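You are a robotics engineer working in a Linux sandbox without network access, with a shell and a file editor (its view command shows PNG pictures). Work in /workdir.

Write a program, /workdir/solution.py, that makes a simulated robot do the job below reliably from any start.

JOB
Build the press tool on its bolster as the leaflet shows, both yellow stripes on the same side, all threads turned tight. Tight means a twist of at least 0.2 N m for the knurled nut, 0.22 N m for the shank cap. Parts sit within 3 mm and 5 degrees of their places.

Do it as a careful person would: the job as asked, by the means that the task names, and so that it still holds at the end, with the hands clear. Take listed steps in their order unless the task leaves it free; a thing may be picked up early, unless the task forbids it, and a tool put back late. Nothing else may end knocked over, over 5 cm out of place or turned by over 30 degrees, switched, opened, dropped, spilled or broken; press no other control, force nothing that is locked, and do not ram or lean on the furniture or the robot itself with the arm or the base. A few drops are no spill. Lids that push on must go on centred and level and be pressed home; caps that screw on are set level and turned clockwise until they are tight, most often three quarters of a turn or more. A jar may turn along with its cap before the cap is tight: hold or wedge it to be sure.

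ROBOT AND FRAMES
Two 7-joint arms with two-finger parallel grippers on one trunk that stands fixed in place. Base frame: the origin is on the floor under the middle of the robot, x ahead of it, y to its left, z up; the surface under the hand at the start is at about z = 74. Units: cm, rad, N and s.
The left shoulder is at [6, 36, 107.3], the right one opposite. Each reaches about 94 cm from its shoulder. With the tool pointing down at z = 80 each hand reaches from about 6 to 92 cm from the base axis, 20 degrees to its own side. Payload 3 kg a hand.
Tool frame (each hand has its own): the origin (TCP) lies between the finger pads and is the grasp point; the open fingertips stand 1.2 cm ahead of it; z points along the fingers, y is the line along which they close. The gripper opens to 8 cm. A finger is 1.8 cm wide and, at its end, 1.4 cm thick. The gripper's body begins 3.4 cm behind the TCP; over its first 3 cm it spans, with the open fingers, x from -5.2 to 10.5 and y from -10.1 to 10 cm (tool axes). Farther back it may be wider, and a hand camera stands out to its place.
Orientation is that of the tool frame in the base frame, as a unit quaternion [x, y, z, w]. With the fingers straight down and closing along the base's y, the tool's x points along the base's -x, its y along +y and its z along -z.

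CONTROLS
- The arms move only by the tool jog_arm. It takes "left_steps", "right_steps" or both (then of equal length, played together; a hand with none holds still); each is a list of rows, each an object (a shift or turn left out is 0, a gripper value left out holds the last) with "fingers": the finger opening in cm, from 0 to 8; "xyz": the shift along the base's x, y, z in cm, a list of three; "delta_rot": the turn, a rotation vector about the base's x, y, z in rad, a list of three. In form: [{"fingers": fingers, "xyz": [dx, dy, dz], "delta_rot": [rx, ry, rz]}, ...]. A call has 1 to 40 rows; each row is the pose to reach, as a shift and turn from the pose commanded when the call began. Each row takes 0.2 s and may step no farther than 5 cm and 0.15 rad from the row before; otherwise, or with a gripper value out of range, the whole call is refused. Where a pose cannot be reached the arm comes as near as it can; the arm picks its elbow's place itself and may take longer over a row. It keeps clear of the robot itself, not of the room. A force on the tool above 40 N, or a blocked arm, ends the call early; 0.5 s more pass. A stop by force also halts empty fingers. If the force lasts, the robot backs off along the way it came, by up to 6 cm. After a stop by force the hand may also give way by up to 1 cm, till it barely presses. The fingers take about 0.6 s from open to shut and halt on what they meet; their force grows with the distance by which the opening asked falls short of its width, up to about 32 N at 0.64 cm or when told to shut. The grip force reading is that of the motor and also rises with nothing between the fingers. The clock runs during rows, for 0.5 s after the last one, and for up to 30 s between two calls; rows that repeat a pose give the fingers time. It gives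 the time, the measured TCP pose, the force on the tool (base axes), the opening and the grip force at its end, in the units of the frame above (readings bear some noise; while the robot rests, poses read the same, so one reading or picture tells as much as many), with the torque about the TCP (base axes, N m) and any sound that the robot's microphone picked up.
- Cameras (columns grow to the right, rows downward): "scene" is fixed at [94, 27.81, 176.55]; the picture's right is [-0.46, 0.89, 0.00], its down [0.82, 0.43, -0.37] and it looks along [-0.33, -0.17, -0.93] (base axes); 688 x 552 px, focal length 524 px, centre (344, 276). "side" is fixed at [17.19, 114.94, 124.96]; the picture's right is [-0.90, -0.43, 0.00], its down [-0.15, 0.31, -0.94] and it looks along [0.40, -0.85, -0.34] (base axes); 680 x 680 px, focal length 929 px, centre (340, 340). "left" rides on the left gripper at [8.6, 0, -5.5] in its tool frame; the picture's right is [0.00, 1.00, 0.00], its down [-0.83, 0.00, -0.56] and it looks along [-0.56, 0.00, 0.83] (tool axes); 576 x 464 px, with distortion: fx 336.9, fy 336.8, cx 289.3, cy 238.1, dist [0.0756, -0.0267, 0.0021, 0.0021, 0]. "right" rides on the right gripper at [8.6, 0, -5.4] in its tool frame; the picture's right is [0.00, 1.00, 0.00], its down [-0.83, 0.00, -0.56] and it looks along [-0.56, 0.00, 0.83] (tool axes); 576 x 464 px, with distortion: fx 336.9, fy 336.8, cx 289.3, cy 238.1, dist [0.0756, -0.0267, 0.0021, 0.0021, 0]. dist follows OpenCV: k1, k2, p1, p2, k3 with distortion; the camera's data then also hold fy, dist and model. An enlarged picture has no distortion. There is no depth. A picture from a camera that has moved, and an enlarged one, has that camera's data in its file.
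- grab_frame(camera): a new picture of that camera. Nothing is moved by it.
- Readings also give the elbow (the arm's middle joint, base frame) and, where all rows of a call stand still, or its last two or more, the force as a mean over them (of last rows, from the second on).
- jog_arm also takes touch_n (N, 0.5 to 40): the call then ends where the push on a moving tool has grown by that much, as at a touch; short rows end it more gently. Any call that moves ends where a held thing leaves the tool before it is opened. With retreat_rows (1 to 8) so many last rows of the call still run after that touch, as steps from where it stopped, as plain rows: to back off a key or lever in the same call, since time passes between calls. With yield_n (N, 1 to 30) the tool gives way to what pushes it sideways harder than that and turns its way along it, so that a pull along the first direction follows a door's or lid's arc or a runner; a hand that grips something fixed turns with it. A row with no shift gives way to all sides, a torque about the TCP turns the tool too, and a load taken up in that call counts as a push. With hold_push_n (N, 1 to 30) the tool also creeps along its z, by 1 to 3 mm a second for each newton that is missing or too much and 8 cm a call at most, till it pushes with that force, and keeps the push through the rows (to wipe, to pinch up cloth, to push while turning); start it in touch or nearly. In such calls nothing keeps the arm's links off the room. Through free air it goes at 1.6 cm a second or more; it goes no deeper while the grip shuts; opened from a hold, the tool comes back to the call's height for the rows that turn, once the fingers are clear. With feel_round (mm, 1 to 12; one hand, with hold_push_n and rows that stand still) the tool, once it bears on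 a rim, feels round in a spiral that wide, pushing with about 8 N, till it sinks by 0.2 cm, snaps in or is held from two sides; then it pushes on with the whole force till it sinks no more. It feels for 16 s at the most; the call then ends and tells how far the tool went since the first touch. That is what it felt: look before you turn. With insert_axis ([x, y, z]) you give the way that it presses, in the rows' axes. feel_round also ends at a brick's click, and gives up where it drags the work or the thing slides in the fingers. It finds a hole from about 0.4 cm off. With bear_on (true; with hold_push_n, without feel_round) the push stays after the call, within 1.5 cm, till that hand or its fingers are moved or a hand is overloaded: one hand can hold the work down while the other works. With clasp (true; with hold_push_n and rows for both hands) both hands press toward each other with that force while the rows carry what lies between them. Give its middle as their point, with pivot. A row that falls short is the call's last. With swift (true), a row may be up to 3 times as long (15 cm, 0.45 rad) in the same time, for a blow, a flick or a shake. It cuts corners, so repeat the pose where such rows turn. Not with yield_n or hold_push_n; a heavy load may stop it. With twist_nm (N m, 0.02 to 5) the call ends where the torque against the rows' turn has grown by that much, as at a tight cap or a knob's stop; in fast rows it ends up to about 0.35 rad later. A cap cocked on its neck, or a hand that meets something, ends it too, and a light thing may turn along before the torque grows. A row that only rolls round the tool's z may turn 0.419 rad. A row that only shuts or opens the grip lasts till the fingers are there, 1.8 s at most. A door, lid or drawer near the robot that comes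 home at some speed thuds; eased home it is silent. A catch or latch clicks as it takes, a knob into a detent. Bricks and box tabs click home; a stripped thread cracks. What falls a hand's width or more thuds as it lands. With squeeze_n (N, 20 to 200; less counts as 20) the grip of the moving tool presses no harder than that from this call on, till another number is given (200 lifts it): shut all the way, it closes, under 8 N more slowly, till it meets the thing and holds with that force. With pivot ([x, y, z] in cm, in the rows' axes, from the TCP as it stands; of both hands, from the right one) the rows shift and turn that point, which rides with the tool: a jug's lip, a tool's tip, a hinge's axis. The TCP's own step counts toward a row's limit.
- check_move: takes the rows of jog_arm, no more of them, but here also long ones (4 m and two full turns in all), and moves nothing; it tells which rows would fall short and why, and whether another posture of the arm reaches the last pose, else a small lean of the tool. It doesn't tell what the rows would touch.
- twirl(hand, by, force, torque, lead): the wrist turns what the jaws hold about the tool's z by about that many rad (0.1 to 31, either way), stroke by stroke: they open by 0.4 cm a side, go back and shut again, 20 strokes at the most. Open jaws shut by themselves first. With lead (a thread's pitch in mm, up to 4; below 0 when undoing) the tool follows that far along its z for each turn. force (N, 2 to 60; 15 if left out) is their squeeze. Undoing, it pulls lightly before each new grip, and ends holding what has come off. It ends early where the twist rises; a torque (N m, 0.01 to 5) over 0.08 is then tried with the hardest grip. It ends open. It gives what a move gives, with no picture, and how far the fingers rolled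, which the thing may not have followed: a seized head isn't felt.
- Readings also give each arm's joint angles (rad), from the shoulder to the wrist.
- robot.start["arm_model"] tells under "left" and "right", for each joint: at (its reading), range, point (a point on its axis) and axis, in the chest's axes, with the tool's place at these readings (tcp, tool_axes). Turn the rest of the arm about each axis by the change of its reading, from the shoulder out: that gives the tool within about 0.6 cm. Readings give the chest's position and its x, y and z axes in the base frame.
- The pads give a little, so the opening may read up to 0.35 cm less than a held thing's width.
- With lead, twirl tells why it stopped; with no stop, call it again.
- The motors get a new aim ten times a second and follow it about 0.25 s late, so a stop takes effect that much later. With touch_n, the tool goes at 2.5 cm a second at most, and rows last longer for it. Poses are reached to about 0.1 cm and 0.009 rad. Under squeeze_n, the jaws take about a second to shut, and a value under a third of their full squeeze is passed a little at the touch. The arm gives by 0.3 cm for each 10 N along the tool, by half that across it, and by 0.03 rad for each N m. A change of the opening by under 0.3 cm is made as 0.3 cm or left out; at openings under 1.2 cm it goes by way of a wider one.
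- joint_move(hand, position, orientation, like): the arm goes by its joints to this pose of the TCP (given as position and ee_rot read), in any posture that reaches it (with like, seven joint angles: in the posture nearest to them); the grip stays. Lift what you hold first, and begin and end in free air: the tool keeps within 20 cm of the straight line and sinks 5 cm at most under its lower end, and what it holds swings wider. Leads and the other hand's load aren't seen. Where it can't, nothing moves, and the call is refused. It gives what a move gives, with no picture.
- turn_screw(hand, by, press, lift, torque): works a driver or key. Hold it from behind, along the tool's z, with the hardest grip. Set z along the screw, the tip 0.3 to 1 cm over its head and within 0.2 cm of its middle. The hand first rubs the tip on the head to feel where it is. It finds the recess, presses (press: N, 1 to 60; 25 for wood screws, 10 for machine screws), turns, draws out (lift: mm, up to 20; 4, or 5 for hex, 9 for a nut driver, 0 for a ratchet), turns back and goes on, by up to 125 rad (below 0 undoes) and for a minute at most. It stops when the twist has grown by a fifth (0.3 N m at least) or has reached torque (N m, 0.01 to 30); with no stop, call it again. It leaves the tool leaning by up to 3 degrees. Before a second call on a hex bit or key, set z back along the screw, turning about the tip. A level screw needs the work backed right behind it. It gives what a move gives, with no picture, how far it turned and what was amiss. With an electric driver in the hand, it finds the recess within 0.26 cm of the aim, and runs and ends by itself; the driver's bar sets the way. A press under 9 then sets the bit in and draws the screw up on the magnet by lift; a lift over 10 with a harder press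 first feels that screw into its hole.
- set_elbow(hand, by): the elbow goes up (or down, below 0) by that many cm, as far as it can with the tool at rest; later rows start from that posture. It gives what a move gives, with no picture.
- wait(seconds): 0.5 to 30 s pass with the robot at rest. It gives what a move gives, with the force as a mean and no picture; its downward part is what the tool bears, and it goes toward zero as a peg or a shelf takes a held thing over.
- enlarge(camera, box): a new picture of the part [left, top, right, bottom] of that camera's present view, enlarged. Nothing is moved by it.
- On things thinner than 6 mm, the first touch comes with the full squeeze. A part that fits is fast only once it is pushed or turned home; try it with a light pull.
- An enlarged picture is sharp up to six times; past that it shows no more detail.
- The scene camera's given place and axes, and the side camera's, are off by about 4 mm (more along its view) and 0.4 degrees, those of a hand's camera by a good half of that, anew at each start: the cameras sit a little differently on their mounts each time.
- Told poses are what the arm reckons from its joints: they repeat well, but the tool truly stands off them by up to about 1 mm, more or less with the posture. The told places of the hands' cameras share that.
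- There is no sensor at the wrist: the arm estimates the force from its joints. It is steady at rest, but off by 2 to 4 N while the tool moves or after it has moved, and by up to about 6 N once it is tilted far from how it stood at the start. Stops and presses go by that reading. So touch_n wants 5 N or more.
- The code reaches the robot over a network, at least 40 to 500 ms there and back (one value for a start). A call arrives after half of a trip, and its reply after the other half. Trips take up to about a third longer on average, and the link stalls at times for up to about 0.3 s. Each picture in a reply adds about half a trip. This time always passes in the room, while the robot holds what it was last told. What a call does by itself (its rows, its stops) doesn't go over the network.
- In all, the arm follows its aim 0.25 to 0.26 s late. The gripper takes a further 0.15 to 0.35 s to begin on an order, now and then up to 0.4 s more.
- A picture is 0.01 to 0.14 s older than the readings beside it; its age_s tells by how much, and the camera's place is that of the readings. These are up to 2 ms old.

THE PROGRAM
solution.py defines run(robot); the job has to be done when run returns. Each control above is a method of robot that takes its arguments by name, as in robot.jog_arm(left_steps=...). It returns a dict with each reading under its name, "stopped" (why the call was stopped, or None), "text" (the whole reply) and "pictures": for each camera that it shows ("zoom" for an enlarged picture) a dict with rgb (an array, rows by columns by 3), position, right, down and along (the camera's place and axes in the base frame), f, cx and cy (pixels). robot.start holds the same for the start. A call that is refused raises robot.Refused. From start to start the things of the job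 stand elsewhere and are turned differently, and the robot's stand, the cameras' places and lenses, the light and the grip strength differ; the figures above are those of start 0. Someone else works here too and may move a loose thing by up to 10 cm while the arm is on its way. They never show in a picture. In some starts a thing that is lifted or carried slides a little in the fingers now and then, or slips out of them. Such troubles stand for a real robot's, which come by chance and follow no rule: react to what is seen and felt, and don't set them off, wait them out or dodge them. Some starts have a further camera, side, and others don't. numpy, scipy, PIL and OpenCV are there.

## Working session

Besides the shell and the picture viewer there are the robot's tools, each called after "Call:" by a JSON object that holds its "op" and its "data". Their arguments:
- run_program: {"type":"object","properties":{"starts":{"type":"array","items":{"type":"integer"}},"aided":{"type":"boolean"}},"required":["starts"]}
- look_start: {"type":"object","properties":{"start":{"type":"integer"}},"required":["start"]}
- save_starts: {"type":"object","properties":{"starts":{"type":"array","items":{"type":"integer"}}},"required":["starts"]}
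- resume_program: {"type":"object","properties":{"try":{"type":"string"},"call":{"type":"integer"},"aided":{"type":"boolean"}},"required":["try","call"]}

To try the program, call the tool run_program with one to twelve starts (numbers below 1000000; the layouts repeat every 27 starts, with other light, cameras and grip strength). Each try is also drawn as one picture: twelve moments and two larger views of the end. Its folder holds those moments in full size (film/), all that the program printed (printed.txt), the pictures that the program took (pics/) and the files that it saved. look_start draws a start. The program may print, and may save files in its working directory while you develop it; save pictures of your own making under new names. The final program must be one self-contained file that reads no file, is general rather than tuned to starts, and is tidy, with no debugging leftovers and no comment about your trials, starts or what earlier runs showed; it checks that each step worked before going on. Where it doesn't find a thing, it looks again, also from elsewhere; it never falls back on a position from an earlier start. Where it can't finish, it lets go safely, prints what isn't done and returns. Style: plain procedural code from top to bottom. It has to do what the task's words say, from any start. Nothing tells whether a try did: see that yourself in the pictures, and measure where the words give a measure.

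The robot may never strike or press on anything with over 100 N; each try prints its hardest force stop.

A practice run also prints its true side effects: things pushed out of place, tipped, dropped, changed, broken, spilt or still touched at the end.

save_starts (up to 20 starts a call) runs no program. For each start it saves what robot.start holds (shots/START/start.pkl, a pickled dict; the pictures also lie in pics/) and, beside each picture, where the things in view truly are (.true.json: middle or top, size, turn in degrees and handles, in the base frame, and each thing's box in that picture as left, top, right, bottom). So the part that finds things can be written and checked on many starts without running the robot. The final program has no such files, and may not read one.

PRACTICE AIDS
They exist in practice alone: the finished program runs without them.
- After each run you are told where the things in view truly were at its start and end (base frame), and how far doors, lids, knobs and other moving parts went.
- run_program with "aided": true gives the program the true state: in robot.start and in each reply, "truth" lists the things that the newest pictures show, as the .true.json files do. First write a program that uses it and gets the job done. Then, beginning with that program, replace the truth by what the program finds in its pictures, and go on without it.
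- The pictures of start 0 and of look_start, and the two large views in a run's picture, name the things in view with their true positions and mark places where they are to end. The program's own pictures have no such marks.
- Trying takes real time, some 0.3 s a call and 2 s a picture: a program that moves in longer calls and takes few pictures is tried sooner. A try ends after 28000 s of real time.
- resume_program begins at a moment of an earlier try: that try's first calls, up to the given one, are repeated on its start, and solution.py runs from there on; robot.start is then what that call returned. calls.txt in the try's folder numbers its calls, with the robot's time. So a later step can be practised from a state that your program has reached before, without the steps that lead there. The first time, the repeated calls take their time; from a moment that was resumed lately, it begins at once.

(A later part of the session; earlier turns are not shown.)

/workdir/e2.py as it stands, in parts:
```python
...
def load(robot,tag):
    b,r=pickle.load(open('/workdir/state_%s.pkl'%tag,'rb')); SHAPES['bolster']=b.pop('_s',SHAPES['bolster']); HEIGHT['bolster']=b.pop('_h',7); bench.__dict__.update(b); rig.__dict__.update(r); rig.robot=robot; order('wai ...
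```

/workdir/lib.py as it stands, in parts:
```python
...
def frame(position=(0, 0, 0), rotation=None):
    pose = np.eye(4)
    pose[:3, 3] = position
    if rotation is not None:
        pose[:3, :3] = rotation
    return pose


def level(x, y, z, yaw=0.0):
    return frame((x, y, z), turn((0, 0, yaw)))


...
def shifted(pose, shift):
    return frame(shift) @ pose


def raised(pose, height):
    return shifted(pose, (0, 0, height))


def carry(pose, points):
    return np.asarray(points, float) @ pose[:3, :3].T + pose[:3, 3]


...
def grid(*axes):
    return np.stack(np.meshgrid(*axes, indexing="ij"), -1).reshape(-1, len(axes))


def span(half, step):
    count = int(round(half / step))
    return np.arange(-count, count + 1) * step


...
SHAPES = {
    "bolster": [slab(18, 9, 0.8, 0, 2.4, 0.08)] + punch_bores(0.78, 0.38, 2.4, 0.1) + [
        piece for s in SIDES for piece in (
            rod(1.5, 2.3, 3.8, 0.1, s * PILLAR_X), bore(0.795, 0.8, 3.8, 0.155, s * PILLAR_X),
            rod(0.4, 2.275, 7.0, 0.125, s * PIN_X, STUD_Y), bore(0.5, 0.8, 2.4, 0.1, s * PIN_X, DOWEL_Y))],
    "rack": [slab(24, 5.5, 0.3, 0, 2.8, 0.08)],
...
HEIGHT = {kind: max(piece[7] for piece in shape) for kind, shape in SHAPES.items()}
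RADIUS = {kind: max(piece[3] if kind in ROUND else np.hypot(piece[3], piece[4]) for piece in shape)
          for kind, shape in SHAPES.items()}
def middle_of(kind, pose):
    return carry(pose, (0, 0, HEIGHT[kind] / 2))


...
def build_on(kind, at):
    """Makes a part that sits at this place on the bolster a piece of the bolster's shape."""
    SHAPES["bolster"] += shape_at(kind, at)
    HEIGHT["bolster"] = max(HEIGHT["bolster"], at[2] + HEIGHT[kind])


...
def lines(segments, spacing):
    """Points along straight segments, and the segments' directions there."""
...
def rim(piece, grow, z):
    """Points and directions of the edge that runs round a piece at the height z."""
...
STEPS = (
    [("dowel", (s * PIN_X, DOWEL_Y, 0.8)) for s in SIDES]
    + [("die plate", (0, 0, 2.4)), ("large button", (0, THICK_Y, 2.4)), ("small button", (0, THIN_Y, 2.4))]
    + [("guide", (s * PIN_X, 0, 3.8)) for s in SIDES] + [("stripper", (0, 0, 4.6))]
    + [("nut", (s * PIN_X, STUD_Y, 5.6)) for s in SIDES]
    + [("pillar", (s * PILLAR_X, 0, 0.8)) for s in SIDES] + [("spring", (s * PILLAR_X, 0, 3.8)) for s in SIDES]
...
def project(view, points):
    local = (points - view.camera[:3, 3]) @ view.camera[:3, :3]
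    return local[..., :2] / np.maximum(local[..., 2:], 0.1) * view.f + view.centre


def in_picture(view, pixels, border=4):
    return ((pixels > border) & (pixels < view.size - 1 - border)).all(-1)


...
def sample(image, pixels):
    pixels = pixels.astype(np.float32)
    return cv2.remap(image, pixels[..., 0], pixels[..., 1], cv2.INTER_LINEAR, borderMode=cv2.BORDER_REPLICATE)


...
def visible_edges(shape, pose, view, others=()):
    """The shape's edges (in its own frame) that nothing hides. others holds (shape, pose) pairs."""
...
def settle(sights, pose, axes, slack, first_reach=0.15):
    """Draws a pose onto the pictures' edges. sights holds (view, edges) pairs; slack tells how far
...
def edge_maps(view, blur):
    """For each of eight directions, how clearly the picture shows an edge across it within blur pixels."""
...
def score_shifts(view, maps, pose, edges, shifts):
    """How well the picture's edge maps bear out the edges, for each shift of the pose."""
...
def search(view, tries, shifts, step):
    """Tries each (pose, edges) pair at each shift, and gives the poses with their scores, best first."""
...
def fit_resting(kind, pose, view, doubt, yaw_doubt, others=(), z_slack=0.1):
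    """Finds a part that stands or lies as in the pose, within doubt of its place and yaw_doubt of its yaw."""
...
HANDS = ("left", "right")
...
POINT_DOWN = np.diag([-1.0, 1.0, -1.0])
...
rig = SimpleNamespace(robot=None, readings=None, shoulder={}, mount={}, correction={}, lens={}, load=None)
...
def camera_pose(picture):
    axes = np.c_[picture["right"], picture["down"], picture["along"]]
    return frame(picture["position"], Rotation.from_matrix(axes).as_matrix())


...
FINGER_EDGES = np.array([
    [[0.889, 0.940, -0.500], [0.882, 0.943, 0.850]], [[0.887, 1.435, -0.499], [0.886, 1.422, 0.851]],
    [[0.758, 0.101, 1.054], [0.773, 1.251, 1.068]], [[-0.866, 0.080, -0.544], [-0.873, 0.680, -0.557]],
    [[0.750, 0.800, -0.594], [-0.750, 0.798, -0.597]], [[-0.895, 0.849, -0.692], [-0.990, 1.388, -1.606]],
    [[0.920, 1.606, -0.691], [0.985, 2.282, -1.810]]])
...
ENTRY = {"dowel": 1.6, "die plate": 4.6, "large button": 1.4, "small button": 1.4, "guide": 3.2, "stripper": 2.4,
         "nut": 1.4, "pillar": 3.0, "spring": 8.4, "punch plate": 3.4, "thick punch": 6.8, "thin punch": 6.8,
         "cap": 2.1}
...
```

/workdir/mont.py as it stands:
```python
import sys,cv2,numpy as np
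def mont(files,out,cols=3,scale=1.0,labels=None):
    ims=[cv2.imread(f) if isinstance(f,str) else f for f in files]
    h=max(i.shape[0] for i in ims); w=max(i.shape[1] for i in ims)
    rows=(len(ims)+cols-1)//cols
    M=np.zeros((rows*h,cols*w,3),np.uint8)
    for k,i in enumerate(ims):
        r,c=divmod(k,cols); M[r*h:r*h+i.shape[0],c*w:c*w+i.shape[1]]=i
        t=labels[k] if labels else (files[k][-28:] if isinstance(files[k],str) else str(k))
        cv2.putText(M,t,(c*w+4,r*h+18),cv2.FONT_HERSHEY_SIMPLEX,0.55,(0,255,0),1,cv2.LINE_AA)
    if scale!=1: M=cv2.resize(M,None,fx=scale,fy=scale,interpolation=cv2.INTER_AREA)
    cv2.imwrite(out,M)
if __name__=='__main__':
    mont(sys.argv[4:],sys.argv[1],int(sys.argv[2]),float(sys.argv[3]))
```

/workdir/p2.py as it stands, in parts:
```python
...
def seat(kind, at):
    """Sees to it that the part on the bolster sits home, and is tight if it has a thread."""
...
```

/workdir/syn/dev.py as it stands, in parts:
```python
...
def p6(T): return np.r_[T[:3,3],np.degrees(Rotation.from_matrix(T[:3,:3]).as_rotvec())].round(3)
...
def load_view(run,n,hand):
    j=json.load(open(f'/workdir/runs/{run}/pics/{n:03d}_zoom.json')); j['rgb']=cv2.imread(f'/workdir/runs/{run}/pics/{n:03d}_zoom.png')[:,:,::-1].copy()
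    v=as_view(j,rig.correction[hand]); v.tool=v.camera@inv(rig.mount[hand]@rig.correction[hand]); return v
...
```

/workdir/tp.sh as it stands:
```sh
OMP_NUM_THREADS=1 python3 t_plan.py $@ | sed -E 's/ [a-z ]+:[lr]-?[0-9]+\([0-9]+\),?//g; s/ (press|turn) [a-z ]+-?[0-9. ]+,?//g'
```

```bash
cd /workdir && cat ends.py && python3 ends.py 073; ls runs/073_start1029 runs/073_start1029/pics | head -30; grep -n "" runs/073_start1029/calls.txt | sed -n 1,5p
```

```text
import sys,glob,re,os
nuts,caps=[],[]
for d in sorted(glob.glob('runs/%s_*'%sys.argv[1]),key=lambda s:int(s.split('start')[1])):
    pics=sorted(glob.glob(d+'/pics/*_zoom.png'),key=lambda s:int(os.path.basename(s).split('_')[0]))
    k=run=0; after=[]
    for l in open(d+'/calls.txt'):
        if 'enlarge' in l:
            if run>=25: after.append((k,run))
            k+=1; run=0
        else: run+=1
    print(d,len(pics),k,[r for _,r in after])
    if len(after)>=3: nuts.append(pics[after[-2][0]]); caps.append(pics[after[-1][0]])
os.system('python3 mont.py v/a.jpg 4 0.62 '+' '.join(nuts)); os.system('python3 mont.py v/b.jpg 4 0.5 '+' '.join(caps))
runs/073_start1023 179 179 [61, 62, 50]
runs/073_start1024 189 189 [73, 70, 56]
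runs/073_start1025 187 187 [80, 79, 56]
runs/073_start1026 189 189 [66, 69, 54]
runs/073_start1027 193 193 [76, 77, 54]
runs/073_start1028 159 159 [60, 63, 46]
runs/073_start1029 334 334 [26, 30]
runs/073_start1030 159 159 [59, 63, 40]
runs/073_start1031 176 176 [60, 65, 52]
runs/073_start1032 193 193 [65, 67, 56]
runs/073_start1033 171 171 [61, 62, 45]
runs/073_start1034 168 168 [86, 81, 58]
runs/073_start1029:
calls.txt
film
film.png
pics
printed.txt
solution.py

runs/073_start1029/pics:
000_left.json
000_left.png
000_right.json
000_right.png
000_scene.json
000_scene.png
000_side.json
000_side.png
003_zoom.json
003_zoom.png
004_zoom.json
004_zoom.png
008_zoom.json
008_zoom.png
009_zoom.json
009_zoom.png
012_zoom.json
012_zoom.png
013_zoom.json
013_zoom.png
017_zoom.json
1:1 1.2 s jog_arm
2:2 2.3 s wait
3:3 2.4 s enlarge
4:4 2.5 s enlarge
5:5 4.1 s jog_arm
```

View /workdir/runs/073_start1029/film.png

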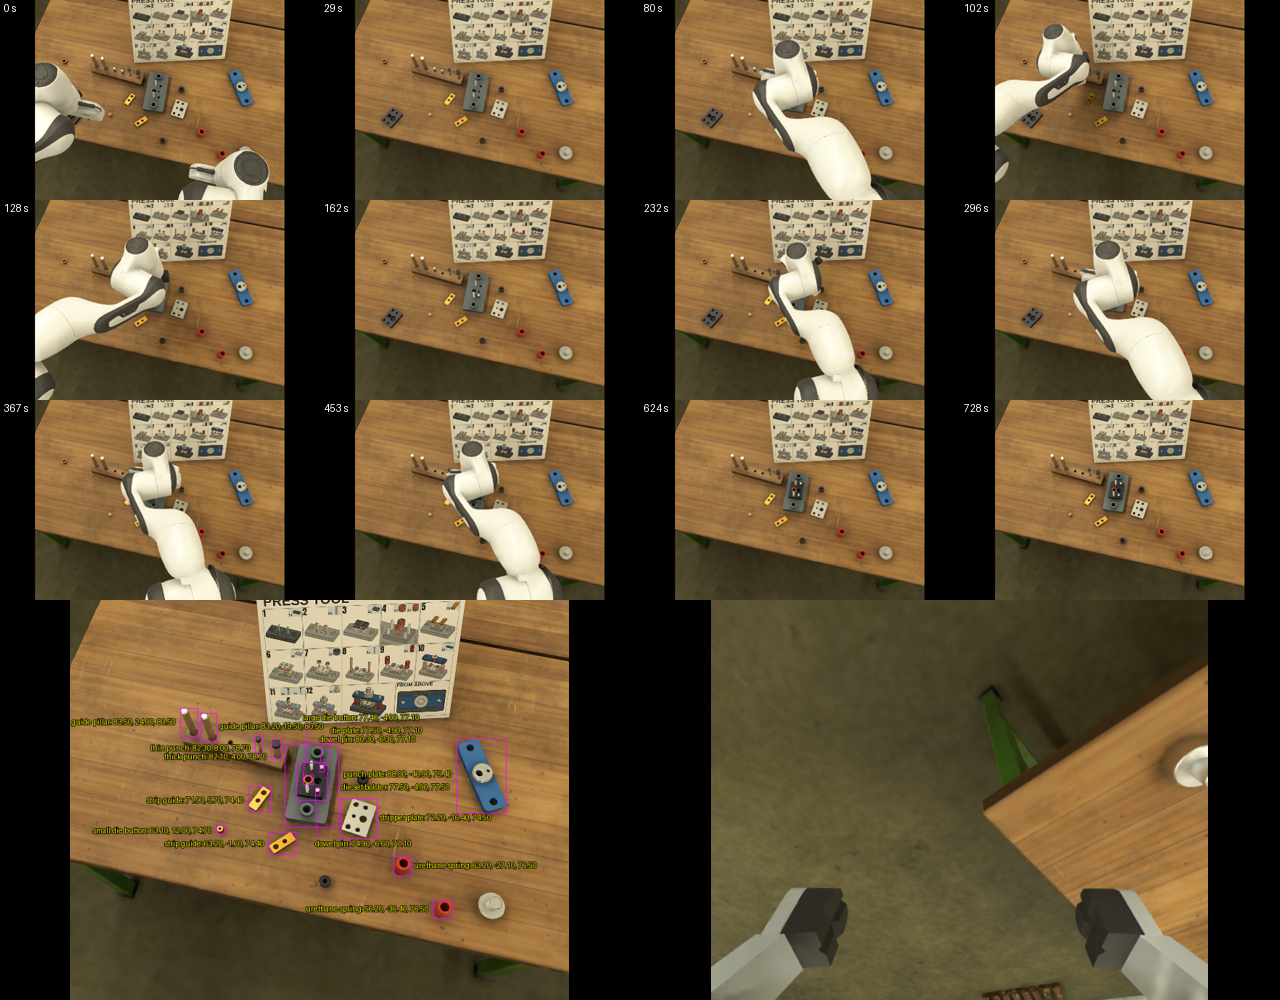

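View /workdir/v/a.jpg

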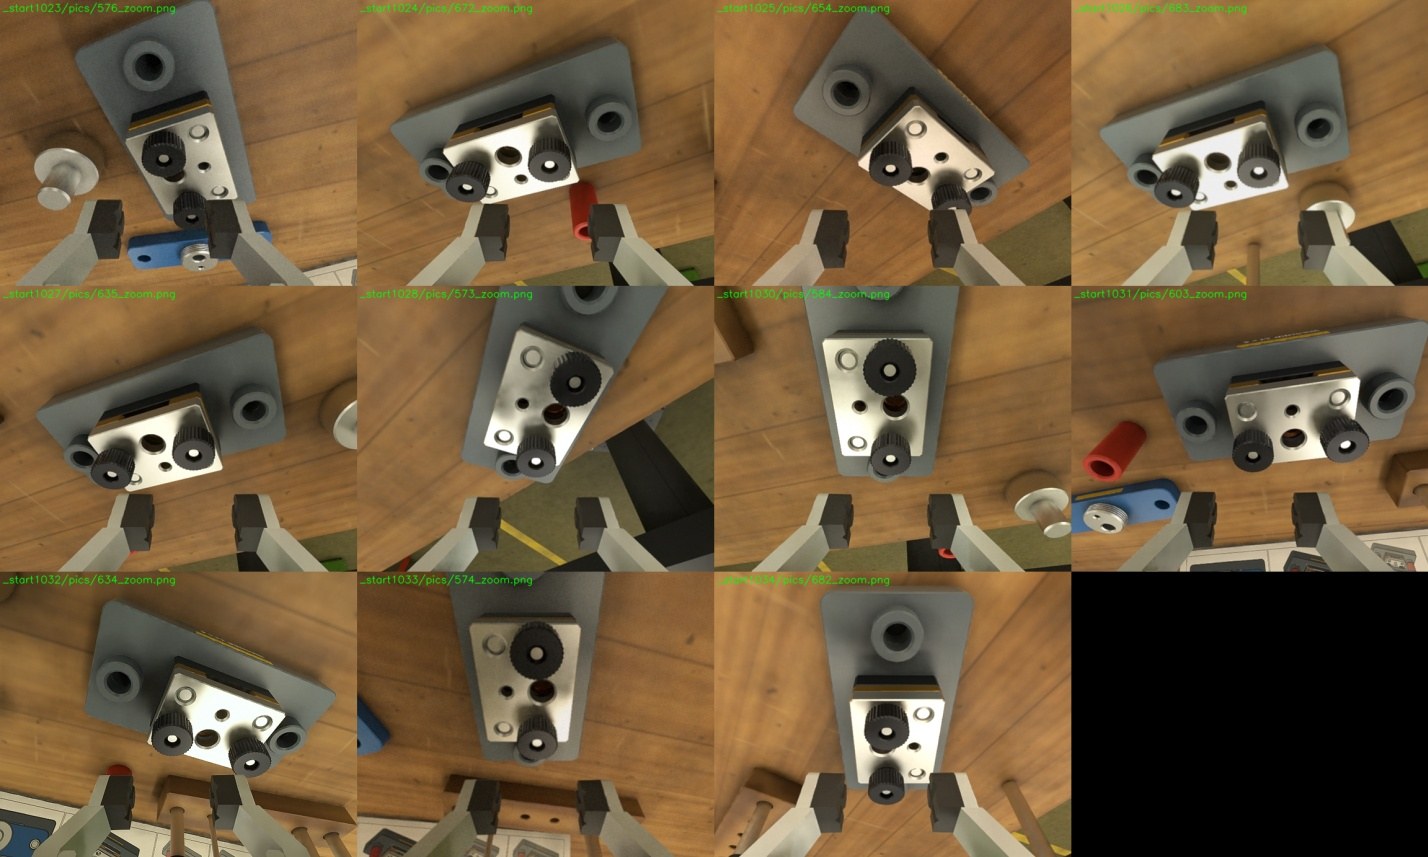

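View /workdir/v/b.jpg

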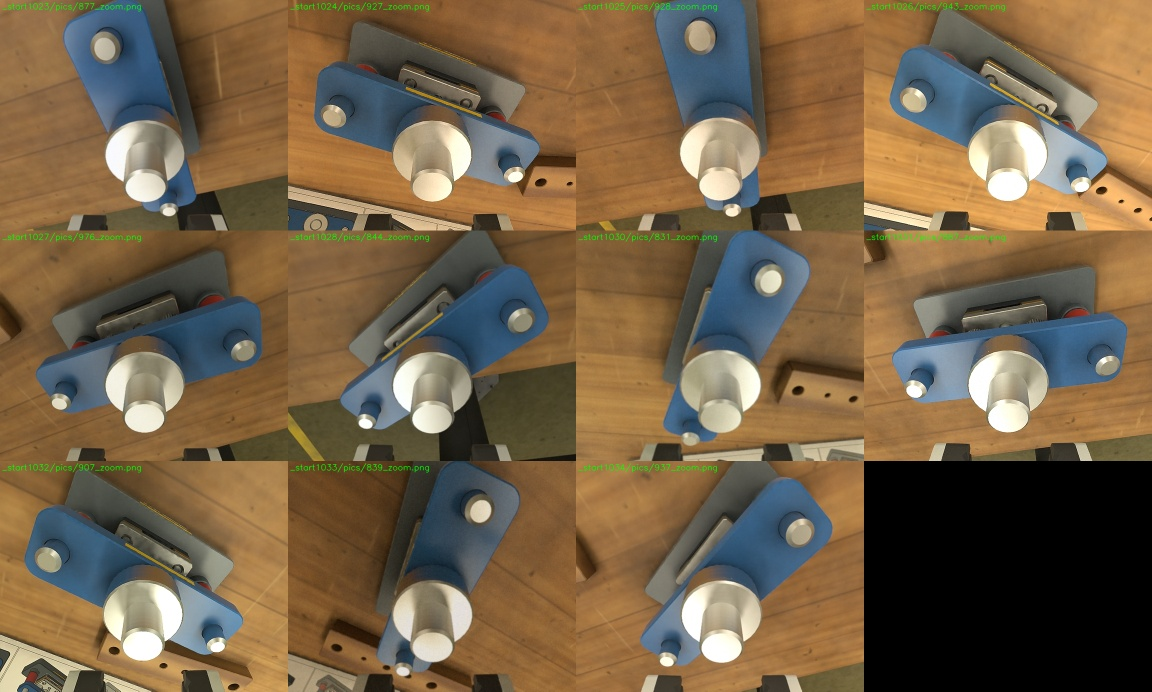

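```bash
cd /workdir && python3 - <<'E'
import json,glob,os
for f in sorted(glob.glob('runs/073_start1029/pics/*_zoom.json'),key=lambda s:int(os.path.basename(s).split('_')[0])):
    j=json.load(open(f))
    p=j.get('position')
    if p and p[2]<150: print(os.path.basename(f)[:-10],[round(x,1) for x in p],round(j['f']),end=' | ')
E
cat runs/073_start1029/pics/017_zoom.json; cat mont.py; cat t_seat.py | head -50
```

```text
003 [44.5, 15.6, 108.0] 968 | 004 [44.5, 15.6, 108.0] 977 | 008 [44.5, 15.6, 108.0] 973 | 009 [44.5, 15.6, 108.0] 974 | 012 [34.1, -32.9, 108.2] 978 | 013 [34.1, -32.9, 108.2] 984 | 017 [34.1, -32.9, 108.2] 980 | 018 [34.1, -32.9, 108.2] 980 | 068 [61.5, -4.5, 99.3] 534 | 072 [78.5, 20.3, 93.3] 1159 | 077 [78.4, 20.2, 85.3] 1145 | 085 [72.5, 2.8, 85.8] 344 | 086 [72.5, 2.8, 85.8] 813 | 118 [75.2, -15.2, 89.1] 344 | 136 [75.3, -15.1, 89.4] 344 | 137 [75.3, -15.1, 89.4] 1104 | 142 [74.6, 9.3, 91.3] 1040 | 146 [74.7, 9.3, 83.3] 1074 | 154 [74.7, 2.1, 83.8] 344 | 155 [74.7, 2.1, 83.8] 797 | 189 [87.3, -11.6, 89.9] 354 | 208 [87.2, -11.5, 90.4] 367 | 209 [87.2, -11.5, 90.4] 1174 | 215 [50.2, 31.1, 95.2] 781 | 218 [50.3, 30.9, 83.1] 510 | 254 [61.4, -4.8, 99.2] 526 | 257 [50.8, 31.3, 95.0] 778 | 261 [50.7, 31.2, 83.2] 513 | 268 [55.4, 16.4, 82.8] 394 | 281 [52.5, -0.5, 95.1] 774 | 285 [52.6, -0.5, 83.2] 508 | 292 [68.8, -5.2, 89.7] 344 | 293 [68.8, -5.2, 89.6] 389 | 300 [68.8, -5.4, 87.1] 344 | 301 [68.8, -5.4, 87.1] 503 | 306 [76.2, 46.1, 93.2] 1585 | 310 [76.2, 46.0, 81.1] 1475 | 317 [68.0, -2.9, 85.2] 344 | 318 [68.0, -2.9, 85.1] 1092 | 340 [69.1, -6.0, 88.3] 344 | 360 [69.1, -5.9, 87.9] 344 | 361 [69.1, -5.9, 87.9] 1343 | 406 [61.4, -4.6, 99.2] 523 | 409 [54.5, 11.9, 110.8] 344 | 410 [54.5, 12.0, 110.8] 2045 | 411 [54.5, 12.0, 110.8] 2052 | 413 [54.6, 40.0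, 110.8] 344 | 414 [54.6, 40.0, 110.8] 2041 | 415 [54.6, 40.0, 110.8] 2050 | 419 [54.7, -11.9, 110.9] 344 | 420 [54.7, -11.9, 110.9] 2015 | 421 [54.7, -12.0, 110.9] 2019 | 424 [54.7, -40.1, 111.0] 344 | 425 [54.7, -40.1, 111.0] 2017 | 426 [54.7, -40.1, 111.0] 2041 | 431 [74.9, -12.0, 91.7] 345 | 432 [74.9, -12.0, 91.7] 1635 | 474 [61.4, -4.9, 99.2] 525 | 477 [53.3, 26.2, 99.2] 1911 | 520 [61.5, -4.8, 99.1] 525 | 523 [54.6, 11.9, 110.6] 344 | 524 [54.5, 11.9, 110.6] 2074 | 525 [54.5, 11.9, 110.6] 2045 | 526 [54.5, 11.9, 110.6] 2047 | 528 [54.6, 39.9, 110.8] 344 | 529 [54.6, 39.9, 110.8] 2074 | 530 [54.6, 39.9, 110.8] 2043 | 531 [54.6, 39.9, 110.8] 2026 | 536 [54.6, -12.2, 110.9] 344 | 537 [54.6, -12.2, 110.9] 2041 | 538 [54.6, -12.2, 110.9] 2045 | 541 [54.7, -39.9, 110.8] 344 | 542 [54.7, -39.9, 110.8] 2017 | 543 [54.7, -39.9, 110.8] 2041 | 547 [74.9, -12.2, 91.4] 345 | 548 [74.9, -12.2, 91.4] 1619 | 590 [61.3, -5.1, 99.2] 526 | 593 [54.6, 11.8, 110.8] 344 | 594 [54.5, 11.9, 110.7] 2019 | 595 [54.5, 11.9, 110.7] 2022 | 597 [54.6, 40.1, 110.6] 344 | 598 [54.6, 40.1, 110.6] 2017 | 599 [54.6, 40.1, 110.6] 2050 | 603 [54.7, -11.9, 110.8] 344 | 604 [54.7, -11.9, 110.8] 2017 | 605 [54.7, -11.9, 110.8] 2019 | 608 [54.8, -39.8, 110.8] 344 | 609 [54.8, -39.8, 110.8] 2017 | 610 [54.8, -39.8, 110.8] 2043 | 615 [74.9, -12.2, 91.3] 344 | 616 [74.9, -12.2, 91.4] 1619 | 657 [61.4, -4.8, 99.2] 526 | 661 [54.6, 12.0, 110.7] 344 | 662 [54.6, 12.0, 110.8] 2045 | 663 [54.6, 12.0, 110.8] 2050 | 665 [54.6, 40.1, 110.7] 344 | 666 [54.6, 40.0, 110.7] 2043 | 667 [54.5, 40.0, 110.7] 2050 | 671 [54.5, -12.2, 110.8] 344 | 672 [54.5, -12.2, 110.8] 2041 | 673 [54.5, -12.2, 110.8] 2045 | 676 [54.7, -40.0, 110.8] 344 | 677 [54.7, -40.0, 110.8] 2043 | 678 [54.7, -40.0, 110.8] 2041 | 682 [74.8, -12.0, 91.5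] 345 | 683 [74.8, -12.0, 91.4] 1619 | {"position": [34.13, -32.85, 108.17], "right": [-0.0004, 1.0, 0.0022], "down": [0.8283, -0.0009, 0.5604], "along": [0.5604, 0.0019, -0.8283], "f": 979.8, "cx": 816.0, "cy": -175.0, "age_s": 0.126}import sys,cv2,numpy as np
def mont(files,out,cols=3,scale=1.0,labels=None):
    ims=[cv2.imread(f) if isinstance(f,str) else f for f in files]
    h=max(i.shape[0] for i in ims); w=max(i.shape[1] for i in ims)
    rows=(len(ims)+cols-1)//cols
    M=np.zeros((rows*h,cols*w,3),np.uint8)
    for k,i in enumerate(ims):
        r,c=divmod(k,cols); M[r*h:r*h+i.shape[0],c*w:c*w+i.shape[1]]=i
        t=labels[k] if labels else (files[k][-28:] if isinstance(files[k],str) else str(k))
        cv2.putText(M,t,(c*w+4,r*h+18),cv2.FONT_HERSHEY_SIMPLEX,0.55,(0,255,0),1,cv2.LINE_AA)
    if scale!=1: M=cv2.resize(M,None,fx=scale,fy=scale,interpolation=cv2.INTER_AREA)
    cv2.imwrite(out,M)
if __name__=='__main__':
    mont(sys.argv[4:],sys.argv[1],int(sys.argv[2]),float(sys.argv[3]))
from dev import *
import glob,sys
def ho(view,kind,seat,others):
    tries=[raised(seat,z) for z in np.arange(0,ENTRY[kind]+.6,.5)]
    tries=[(p,visible_edges(SHAPES[kind],p,view,others)) for p in tries]
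    pose=search(view,tries,grid([0],[0],span(.25,.05)),.1)[0][1]
    edges=visible_edges(SHAPES[kind],pose,view,others)
    pose,s=settle([(view,edges)],pose,frame(pose[:3,3]),[.003,.003,.3,.003,.003,.003],.12)
    p2,s2=settle([(view,edges)],pose,frame(pose[:3,3]),[.05,.05,.02,.03,.03,.003],.15)
    return pose[2,3]-seat[2,3],s,s2,np.r_[p2[:3,3]-pose[:3,3],np.degrees(turn_between(pose,p2))]
res={};emp={}
for r in sorted(glob.glob('runs/028_*')):
    prev=None
    for f in sorted(glob.glob(r+'/n*.pkl')):
        d=pickle.load(open(f,'rb'))
        if d['what']=='seated':
            for g,tag in((f,'seat'),(prev,'wide')):
                n=load_note(g); SHAPES['bolster'][:]=n.shape; rig.readings=n.readings
                things=[SimpleNamespace(kind=k,pose=p) for k,p in d['things']]
                hand=min(HANDS,key=lambda h:norm(tool_pose(h)[:3,3]-n.view.tool[:3,3]))
                others=hiding(hand,n.view,things); B=[t.pose for t in things if t.kind=='bolster'][0]
                if tag=='seat':
                    z,s,s2,dd=ho(n.view,n.kind,n.before,others); res.setdefault(n.kind,[]).append('%.2f/%.2f>%.2f'%(z,s,s2))
                    i=[j for j,(k,at) in enumerate(STEPS) if k==d['kind'] and norm((B@level(*at))[:3,3]-n.before[:3,3])<.3][0]
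                    if i+1<len(STEPS) and z<.2:
                        k,at=STEPS[i+1]; nxt=(k,at,d['kind'],n.before)
                    else: nxt=None
                elif nxt:
                    k,at,pk,pp=nxt
                    z,s,s2,dd=ho(n.view,k,B@level(*at),others+[(SHAPES[pk],pp)]); emp.setdefault(k,[]).append('%.2f/%.2f>%.2f'%(z,s,s2))
        prev=f
for k in res: print(k,' '.join(res[k]))
print('EMPTY')
for k in emp: print(k,' '.join(emp[k]))
```

```bash
cd /workdir && P=runs/073_start1029/pics; python3 mont.py v/a.jpg 3 0.7 $P/360_zoom.png $P/361_zoom.png $P/431_zoom.png $P/432_zoom.png $P/548_zoom.png $P/683_zoom.png; cat dev.py; cat build.py
```

```text
"""dev helpers (not part of the final program)"""
from lib import *
from scipy import ndimage
import lib,pickle,os
np.set_printoptions(precision=3,suppress=True,linewidth=200)
NAME={'die set bolster':'bolster','guide pillar':'pillar','dowel pin':'dowel','strip guide':'guide','urethane spring':'spring','die plate':'die plate','stripper plate':'stripper','punch plate':'punch plate','small die button':'small button','large die button':'large button','thin punch':'thin punch','thick punch':'thick punch'}
def parse(things): return [(NAME.get(t['name'],t['name']),level(*t['centre'][:2],t['foot_top_z'][0],np.radians(t['yaw']))) for t in things]
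def rep(h,tag=''):
    r=rig.readings; print(tag,'t',r['t'],'p',r[h+'_position'],'F',r[h+'_contact_force'],'T',r[h+'_ft_torque'],'w',r[h+'_gripper_width'],r[h+'_grasp_force'],'stop',r['stopped'],'|',' '.join(l for l in r['text'].split('\n') if not l.startswith(('left','right','chest','t:'))))
def p6(T): return np.r_[T[:3,3],np.degrees(Rotation.from_matrix(T[:3,:3]).as_rotvec())].round(3)
def draw(view,items,name=None):
    im=view.rgb[:,:,::-1].copy()
    for shape,T in items:
        P=visible_edges(shape,T,view,[o for o in items if o[1] is not T])[0]
        if len(P):
            for u in project(view,carry(T,P)): 
                if np.abs(u).max()<3000: cv2.circle(im,tuple(int(v) for v in u*16),16,(0,0,255),-1,cv2.LINE_AA,4)
    if name: cv2.imwrite(name,im)
    return im
import json
def saved_truth(s):
    T={}
    for c in ('scene','left','right','side'):
        f=f'/workdir/shots/{s}/pics/000_{c}.true.json'
        if os.path.exists(f):
            for t in json.load(open(f))['things']: T[t['name'],tuple(t['centre'])]=t
    return parse(T.values())
def fake(s):
    class R: start=pickle.load(open(f'/workdir/shots/{s}/start.pkl','rb'))
    set_up(R); return R
def things_from(W):
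    L=[SimpleNamespace(kind=k,pose=T,done=False) for k,T in W]
    p=[T for k,T in W if k=='thick punch'][0]
    L.append(SimpleNamespace(kind='rack',pose=p@level(-10,0,-.8),done=False)); return L
def load_view(run,n,hand):
    j=json.load(open(f'/workdir/runs/{run}/pics/{n:03d}_zoom.json')); j['rgb']=cv2.imread(f'/workdir/runs/{run}/pics/{n:03d}_zoom.png')[:,:,::-1].copy()
    v=as_view(j,rig.correction[hand]); v.tool=v.camera@inv(rig.mount[hand]@rig.correction[hand]); return v
def load_state(tag):
    b,r=pickle.load(open('/workdir/state_%s.pkl'%tag,'rb')); bench.__dict__.update(b); rig.__dict__.update(r)
def load_note(f):
    d=pickle.load(open(f,'rb')); v=d['view']; rgb=cv2.imdecode(v.pop('jpg'),1)
    v=SimpleNamespace(**v); v.rgb=rgb; v.tones=cv2.GaussianBlur(20*np.sqrt(rgb.astype(np.float32)+8),(0,0),.8); d['view']=v
    return SimpleNamespace(**d)
NAME.update({'knurled nut':'nut','shank cap':'cap'})
def load_step(run,n):
    b,r,s,h,c=pickle.load(open(f'/workdir/runs/{run}/step{n:02d}.pkl','rb')); bench.__dict__.update(b); rig.__dict__.update(r); SHAPES['bolster'][:]=s; HEIGHT['bolster']=h; return c
import glob,sys,re
src=''.join(open(f).read() for f in sorted(glob.glob('/workdir/src/[0-9]*.py')))
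dbg=open('/workdir/dbg.py').read()
i=src.rindex('\n\n# ------',0,src.index('def turn('))
open('/workdir/lib.py','w').write(src+'\n\n'+dbg)
if len(sys.argv)>1:
    if sys.argv[1]=='final': out=''.join(l for l in src.splitlines(True) if not l.rstrip().endswith('#D'))
    else: out=src+'\n\n'+dbg+''.join('\n\n'+open(f).read() for f in sys.argv[1:] if f!='debug')
    open('/workdir/solution.py','w').write(out)
```

View /workdir/v/a.jpg

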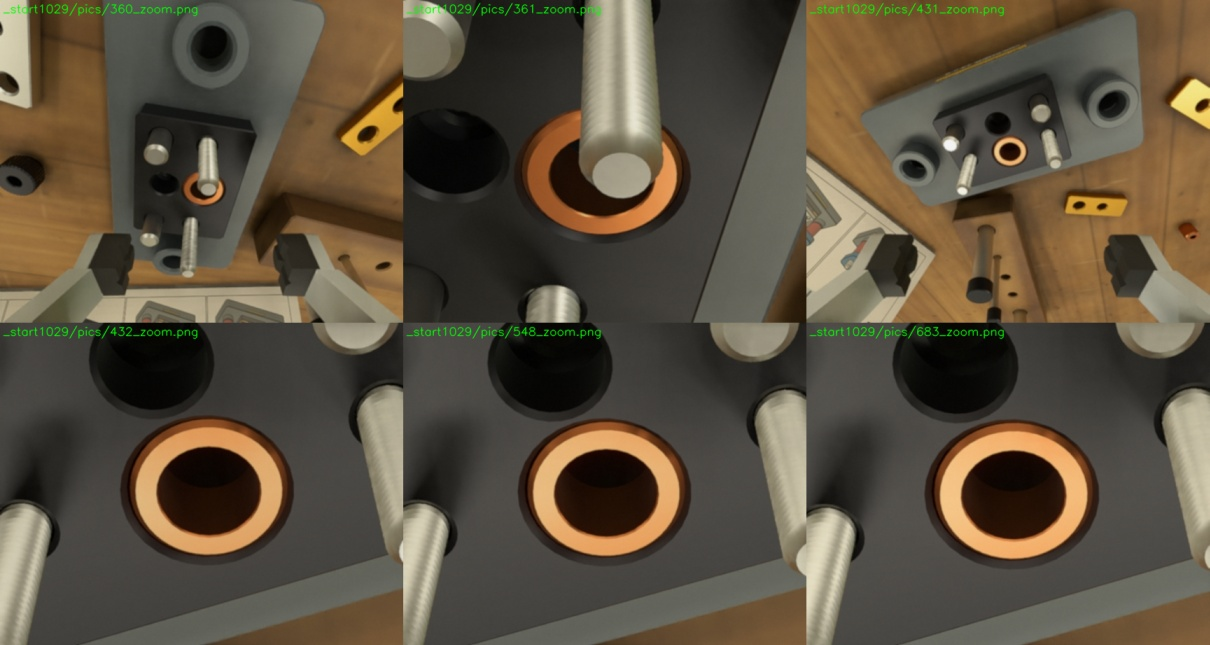

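```bash
cd /workdir && cat > t_btn.py <<'E'
from dev import *
import glob,sys,re,json
def setup(run):
    for h,ns in (('left',(3,4,8,9)),('right',(12,13,17,18))):
        pass
def zooms(run):
    return sorted(int(os.path.basename(f).split('_')[0]) for f in glob.glob(f'runs/{run}/pics/*_zoom.json'))
def calib(run):
    Z=zooms(run)
    for h,ns in (('left',Z[:4]),('right',Z[4:8])):
        j=json.load(open(f'runs/{run}/pics/000_{h}.json'))
        cam=camera_pose(j)
        R=POINT_DOWN
        tool=frame(cam[:3,3]-R@np.array([8.6,0,-5.45]),R)
        rig.mount[h]=inv(tool)@cam; rig.correction[h]=np.eye(4)
        sights=[]
        for n,(half,side) in zip(ns,((1.25,-1),(1.25,1),(4,-1),(4,1))):
            view=load_view(run,n,h); sights.append((view,lines((FINGER_EDGES+(0,half,0))*(1,side,1),.08)))
        tool=view.tool
        shifts = grid(span(0.96, 0.08), span(0.8, 0.08), span(0.96, 0.08)) @ tool[:3, :3].T
        scores = sum(score_shifts(view, edge_maps(view, 6), tool, edges, shifts) for view, edges in sights)
        fingers = shifted(tool, shifts[scores.argmax()])
        for reach in (0.08, 0.04):
            axes = fingers @ inv(tool) @ view.camera
            fingers, support = settle(sights, fingers, axes, [1, 1, 1, 0.004, 0.004, 0.004], reach)
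        rig.correction[h] = inv(rig.mount[h]) @ inv(fingers) @ view.camera
        print(h,support,p6(rig.correction[h]))
if __name__=='__main__':
    run='073_start1029'; calib(run)
    for k,at in STEPS[:3]: build_on(k,at)
    kind,at=STEPS[3]; ims=[]
    for n in (360,431,547,615,682):
        h='right'
        v=load_view(run,n,h); B=level(77.5,-4.9,74,np.radians(3))
        for d,zs in ((.8,.5),(.4,.03)): B,s=fit_resting('bolster',B,v,d,d/6,[],zs)
        view=load_view(run,n+1,h); seat=B@level(*at); others=[(SHAPES['bolster'],B)]
        tries = [raised(seat, z) for z in np.arange(0, ENTRY[kind] + 0.6, 0.5)]
        tries = [(pose, visible_edges(SHAPES[kind], pose, view, others)) for pose in tries]
        res = search(view, tries, grid([0], [0], span(0.25, 0.05)), 0.1); pose=res[0][1]
        print(n,p6(B),round(s,2),[(round(a,2),round(p[2,3]-seat[2,3],2)) for a,p in res])
        sights = [(view, visible_edges(SHAPES[kind], pose, view, others))]
        pose,s1 = settle(sights, pose, frame(pose[:3, 3]), [0.003, 0.003, 0.3, 0.003, 0.003, 0.003], 0.12)
        p2,support = settle(sights, pose, frame(pose[:3, 3]), [0.05, 0.05, 0.02, 0.03, 0.03, 0.003])
        print('   over',round(pose[2,3]-seat[2,3],3),round(s1,2),round(support,2),len(sights[0][1][0]))
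        im=view.rgb[:,:,::-1].copy()
        for u in project(view,carry(p2,sights[0][1][0])): cv2.circle(im,tuple(int(x) for x in u*16),20,(0,255,0),-1,cv2.LINE_AA,4)
        ims.append(im)
    import mont; mont.mont(ims[:3],'v/a.jpg',3,.85)
E
python3 t_btn.py
```

```text
left 0.8721648046472351 [-0.125  0.051  0.158  0.012  0.133  0.125]
right 0.6900485666067804 [ 0.095  0.181  0.208  0.095 -0.633  0.059]
360 [77.453 -4.91  74.012  0.     0.     2.816] 0.75 [(np.float32(0.85), np.float64(-0.05)), (np.float32(0.54), np.float64(0.25)), (np.float32(0.15), np.float64(1.25)), (np.float32(0.11), np.float64(0.75))]
   over -0.017 0.49 0.6 94
431 [77.554 -4.875 74.06   0.     0.     2.78 ] 0.77 [(np.float32(0.76), np.float64(-0.05)), (np.float32(0.57), np.float64(0.25)), (np.float32(0.29), np.float64(0.75)), (np.float32(0.18), np.float64(1.25))]
   over -0.047 0.25 0.55 123
547 [77.531 -4.847 74.064  0.     0.     2.79 ] 0.77 [(np.float32(0.86), np.float64(-0.1)), (np.float32(0.57), np.float64(0.25)), (np.float32(0.26), np.float64(0.75)), (np.float32(0.18), np.float64(1.25))]
   over -0.074 0.35 0.52 118
615 [77.521 -4.882 74.026  0.     0.     2.76 ] 0.76 [(np.float32(0.83), np.float64(-0.05)), (np.float32(0.58), np.float64(0.25)), (np.float32(0.29), np.float64(0.75)), (np.float32(0.18), np.float64(1.25))]
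   over -0.04 0.33 0.55 123
682 [77.54  -4.845 74.027  0.     0.     2.783] 0.76 [(np.float32(0.83), np.float64(-0.15)), (np.float32(0.55), np.float64(0.25)), (np.float32(0.25), np.float64(0.75)), (np.float32(0.17), np.float64(1.25))]
   over -0.134 0.31 0.48 117
```

View /workdir/v/a.jpg

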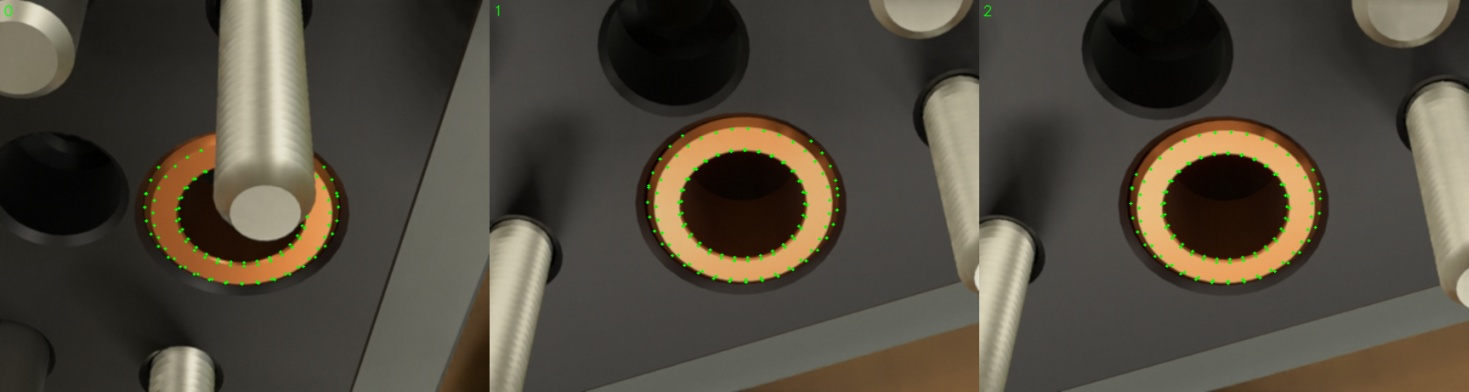

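```bash
cd /workdir && nproc && python3 -c "
import pickle;d=pickle.load(open('lay/3.pkl','rb'));print(type(d),d[0] if isinstance(d,list) else d.keys())" && cat > t_btn2.py <<'E'
import os
os.environ['OMP_NUM_THREADS']=os.environ['OPENBLAS_NUM_THREADS']='1'
from t_btn import *
import io,contextlib
BASE=list(SHAPES['bolster'])
def ho(view,kind,seat,others):
    tries = [raised(seat, z) for z in np.arange(0, ENTRY[kind] + 0.6, 0.5)]
    tries = [(pose, visible_edges(SHAPES[kind], pose, view, others)) for pose in tries]
    pose = search(view, tries, grid([0], [0], span(0.25, 0.05)), 0.1)[0][1]
    sights = [(view, visible_edges(SHAPES[kind], pose, view, others))]
    pose,s1 = settle(sights, pose, frame(pose[:3, 3]), [0.003, 0.003, 0.3, 0.003, 0.003, 0.003], 0.12)
    p2,support = settle(sights, pose, frame(pose[:3, 3]), [0.05, 0.05, 0.02, 0.03, 0.03, 0.003])
    col=None
    if 'button' in kind:
        ring=project(view,carry(pose,rim(SHAPES[kind][0],-.24,HEIGHT[kind])[0]))
        c=sample(view.rgb,ring[None]).astype(float)[0]
        col=(np.median(c[:,0]-c[:,2]),np.percentile(c[:,0]-c[:,2],75),in_picture(view,ring).mean())
    return pose[2,3]-seat[2,3],support,col
def one(run):
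    start=int(run.split('start')[1]); L=pickle.load(open(f'lay/{start%27}.pkl','rb'))
    B=[p for k,p in L if k=='bolster'][0]
    with contextlib.redirect_stdout(io.StringIO()): calib(run)
    SHAPES['bolster'][:]=BASE
    Z=zooms(run); J={n:json.load(open(f'runs/{run}/pics/{n:03d}_zoom.json')) for n in Z}
    out=[]; i=0
    for a,b in zip(Z,Z[1:]):
        if b!=a+1 or J[a]['position'][2]>106 or i>=len(STEPS): continue
        j=J[b]; cam=camera_pose(j); ray=cam[:3,:3]@np.array([(288-j['cx'])/j['f'],(232-j['cy'])/j['f'],1]); ray/=norm(ray)
        kind,at=STEPS[i]; d=middle_of(kind,raised(B@level(*at),.3))-cam[:3,3]
        R=min(12,max(RADIUS[kind],.4*HEIGHT[kind]))+1.2
        if norm(np.cross(d,ray))>.55 and not (j['f']<620 and kind in('die plate','stripper','punch plate') and not any(0<m-b<10 and m+1 in J and norm(np.subtract(J[m]['position'],j['position'])[:2])<3 for m in Z)): continue
        best=None
        for h in HANDS:
            v=load_view(run,a,h); P=B
            for dd,zs in ((.8,.5),(.4,.03)): P,s=fit_resting('bolster',P,v,dd,dd/6,[(SHAPES[kind],P@level(*at))],zs)
            best=(s,h,P); break
        s,h,B=best; view=load_view(run,b,h)
        out.append((run,b,kind,'seat',*ho(view,kind,B@level(*at),[(SHAPES['bolster'],B)])))
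        build_on(kind,at); i+=1
        if i<len(STEPS):
            k2,at2=STEPS[i]
            out.append((run,a,k2,'empty',*ho(v,k2,B@level(*at2),[(SHAPES['bolster'],B)])))
    return out
if __name__=='__main__':
    from multiprocessing import Pool
    cv2.setNumThreads(1)
    runs=[os.path.basename(d) for r in sys.argv[1:] for d in sorted(glob.glob(f'runs/{r}_*')) if os.path.exists(d+'/pics')]
    with Pool(2) as p: res=sum(p.map(one,runs,1),[])
    pickle.dump(res,open('btn.pkl','wb'))
    for kind in dict(STEPS):
        for tag in('seat','empty'):
            r=[x for x in res if x[2]==kind and x[3]==tag]
            print(kind,tag,len(r),' '.join('%.2f'%s for s in sorted(x[5] for x in r)))
            if 'button' in kind: print('    col',' '.join('%d/%d'%x[6][:2] for x in sorted(r,key=lambda x:x[6][1])))
E
time timeout 550 python3 t_btn2.py 073
```

```text
2
<class 'list'> ('leaflet', array([[ 4.83862785e-01, -2.79869974e-01, -8.29186109e-01,
         1.03299200e+02],
       [ 1.37466049e-01,  9.60029630e-01, -2.43815905e-01,
        -9.59391840e+00],
       [ 8.64279984e-01,  3.98850480e-03,  5.02995229e-01,
         8.72187773e+01],
       [ 0.00000000e+00,  0.00000000e+00,  0.00000000e+00,
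         1.00000000e+00]]))
dowel seat 24 0.62 0.63 0.64 0.65 0.67 0.67 0.67 0.68 0.68 0.69 0.69 0.69 0.70 0.71 0.71 0.71 0.72 0.72 0.73 0.73 0.73 0.74 0.74 0.76
dowel empty 12 0.10 0.14 0.15 0.15 0.15 0.15 0.18 0.19 0.22 0.23 0.25 0.27
die plate seat 12 0.13 0.17 0.18 0.19 0.24 0.30 0.70 0.73 0.75 0.75 0.78 0.78
die plate empty 12 0.20 0.21 0.22 0.22 0.23 0.23 0.24 0.24 0.24 0.25 0.26 0.31
large button seat 12 0.25 0.60 0.65 0.68 0.68 0.69 0.72 0.72 0.73 0.73 0.76 0.78
    col 36/67 96/106 106/116 115/130 112/142 117/142 130/158 134/160 130/163 161/165 140/169 161/171
large button empty 12 0.20 0.20 0.20 0.21 0.24 0.36 0.41 0.46 0.52 0.55 0.57 0.57
    col 0/3 4/7 2/8 9/9 9/9 9/10 9/10 10/11 1/11 1/12 2/12 12/13
small button seat 11 0.71 0.72 0.72 0.73 0.77 0.77 0.77 0.78 0.79 0.80 0.80
    col 102/104 120/123 123/126 118/135 131/137 148/157 159/161 159/163 166/170 171/175 177/179
small button empty 12 0.28 0.42 0.44 0.46 0.48 0.48 0.48 0.49 0.50 0.51 0.54 0.59
    col 0/0 0/0 0/0 0/0 0/1 0/1 0/1 0/1 0/1 0/1 1/2 1/2
guide seat 22 0.71 0.72 0.79 0.80 0.82 0.83 0.84 0.84 0.84 0.85 0.86 0.87 0.87 0.89 0.89 0.89 0.90 0.90 0.90 0.90 0.90 0.91
guide empty 22 0.29 0.29 0.31 0.32 0.34 0.34 0.35 0.35 0.36 0.36 0.37 0.37 0.37 0.37 0.38 0.40 0.41 0.42 0.42 0.43 0.45 0.56
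stripper seat 11 0.19 0.20 0.23 0.24 0.24 0.24 0.25 0.25 0.26 0.26 0.29
stripper empty 11 0.31 0.35 0.37 0.37 0.38 0.38 0.39 0.41 0.43 0.43 0.44
nut seat 19 0.77 0.77 0.77 0.77 0.77 0.78 0.78 0.79 0.79 0.79 0.80 0.81 0.82 0.83 0.84 0.84 0.85 0.85 0.86
nut empty 21 0.16 0.16 0.19 0.21 0.22 0.22 0.22 0.24 0.25 0.25 0.26 0.27 0.30 0.30 0.31 0.31 0.32 0.33 0.33 0.34 0.35
pillar seat 16 0.83 0.83 0.86 0.86 0.88 0.89 0.90 0.91 0.91 0.92 0.94 0.94 0.95 0.95 0.95 0.97
pillar empty 17 0.00 0.13 0.20 0.23 0.27 0.27 0.29 0.30 0.31 0.33 0.34 0.35 0.36 0.37 0.45 0.53 0.70
spring seat 16 0.80 0.80 0.83 0.85 0.85 0.87 0.87 0.87 0.87 0.88 0.89 0.90 0.90 0.90 0.91 0.93
spring empty 16 0.00 0.00 0.00 0.00 0.00 0.00 0.00 0.00 0.00 0.10 0.11 0.13 0.17 0.18 0.27 0.27
punch plate seat 8 0.79 0.79 0.79 0.79 0.79 0.79 0.80 0.83
punch plate empty 8 0.19 0.20 0.20 0.22 0.23 0.23 0.27 0.28
thick punch seat 7 0.74 0.76 0.77 0.81 0.82 0.85 0.87
thick punch empty 8 0.25 0.28 0.28 0.28 0.32 0.32 0.34 0.39
thin punch seat 7 0.69 0.74 0.76 0.77 0.78 0.79 0.86
thin punch empty 7 0.22 0.22 0.24 0.24 0.24 0.28 0.36
cap seat 7 0.84 0.84 0.86 0.89 0.90 0.90 0.92
cap empty 7 0.18 0.20 0.20 0.24 0.25 0.29 0.30
real	1m45.738s
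user	3m23.165s
sys	0m3.193s
```

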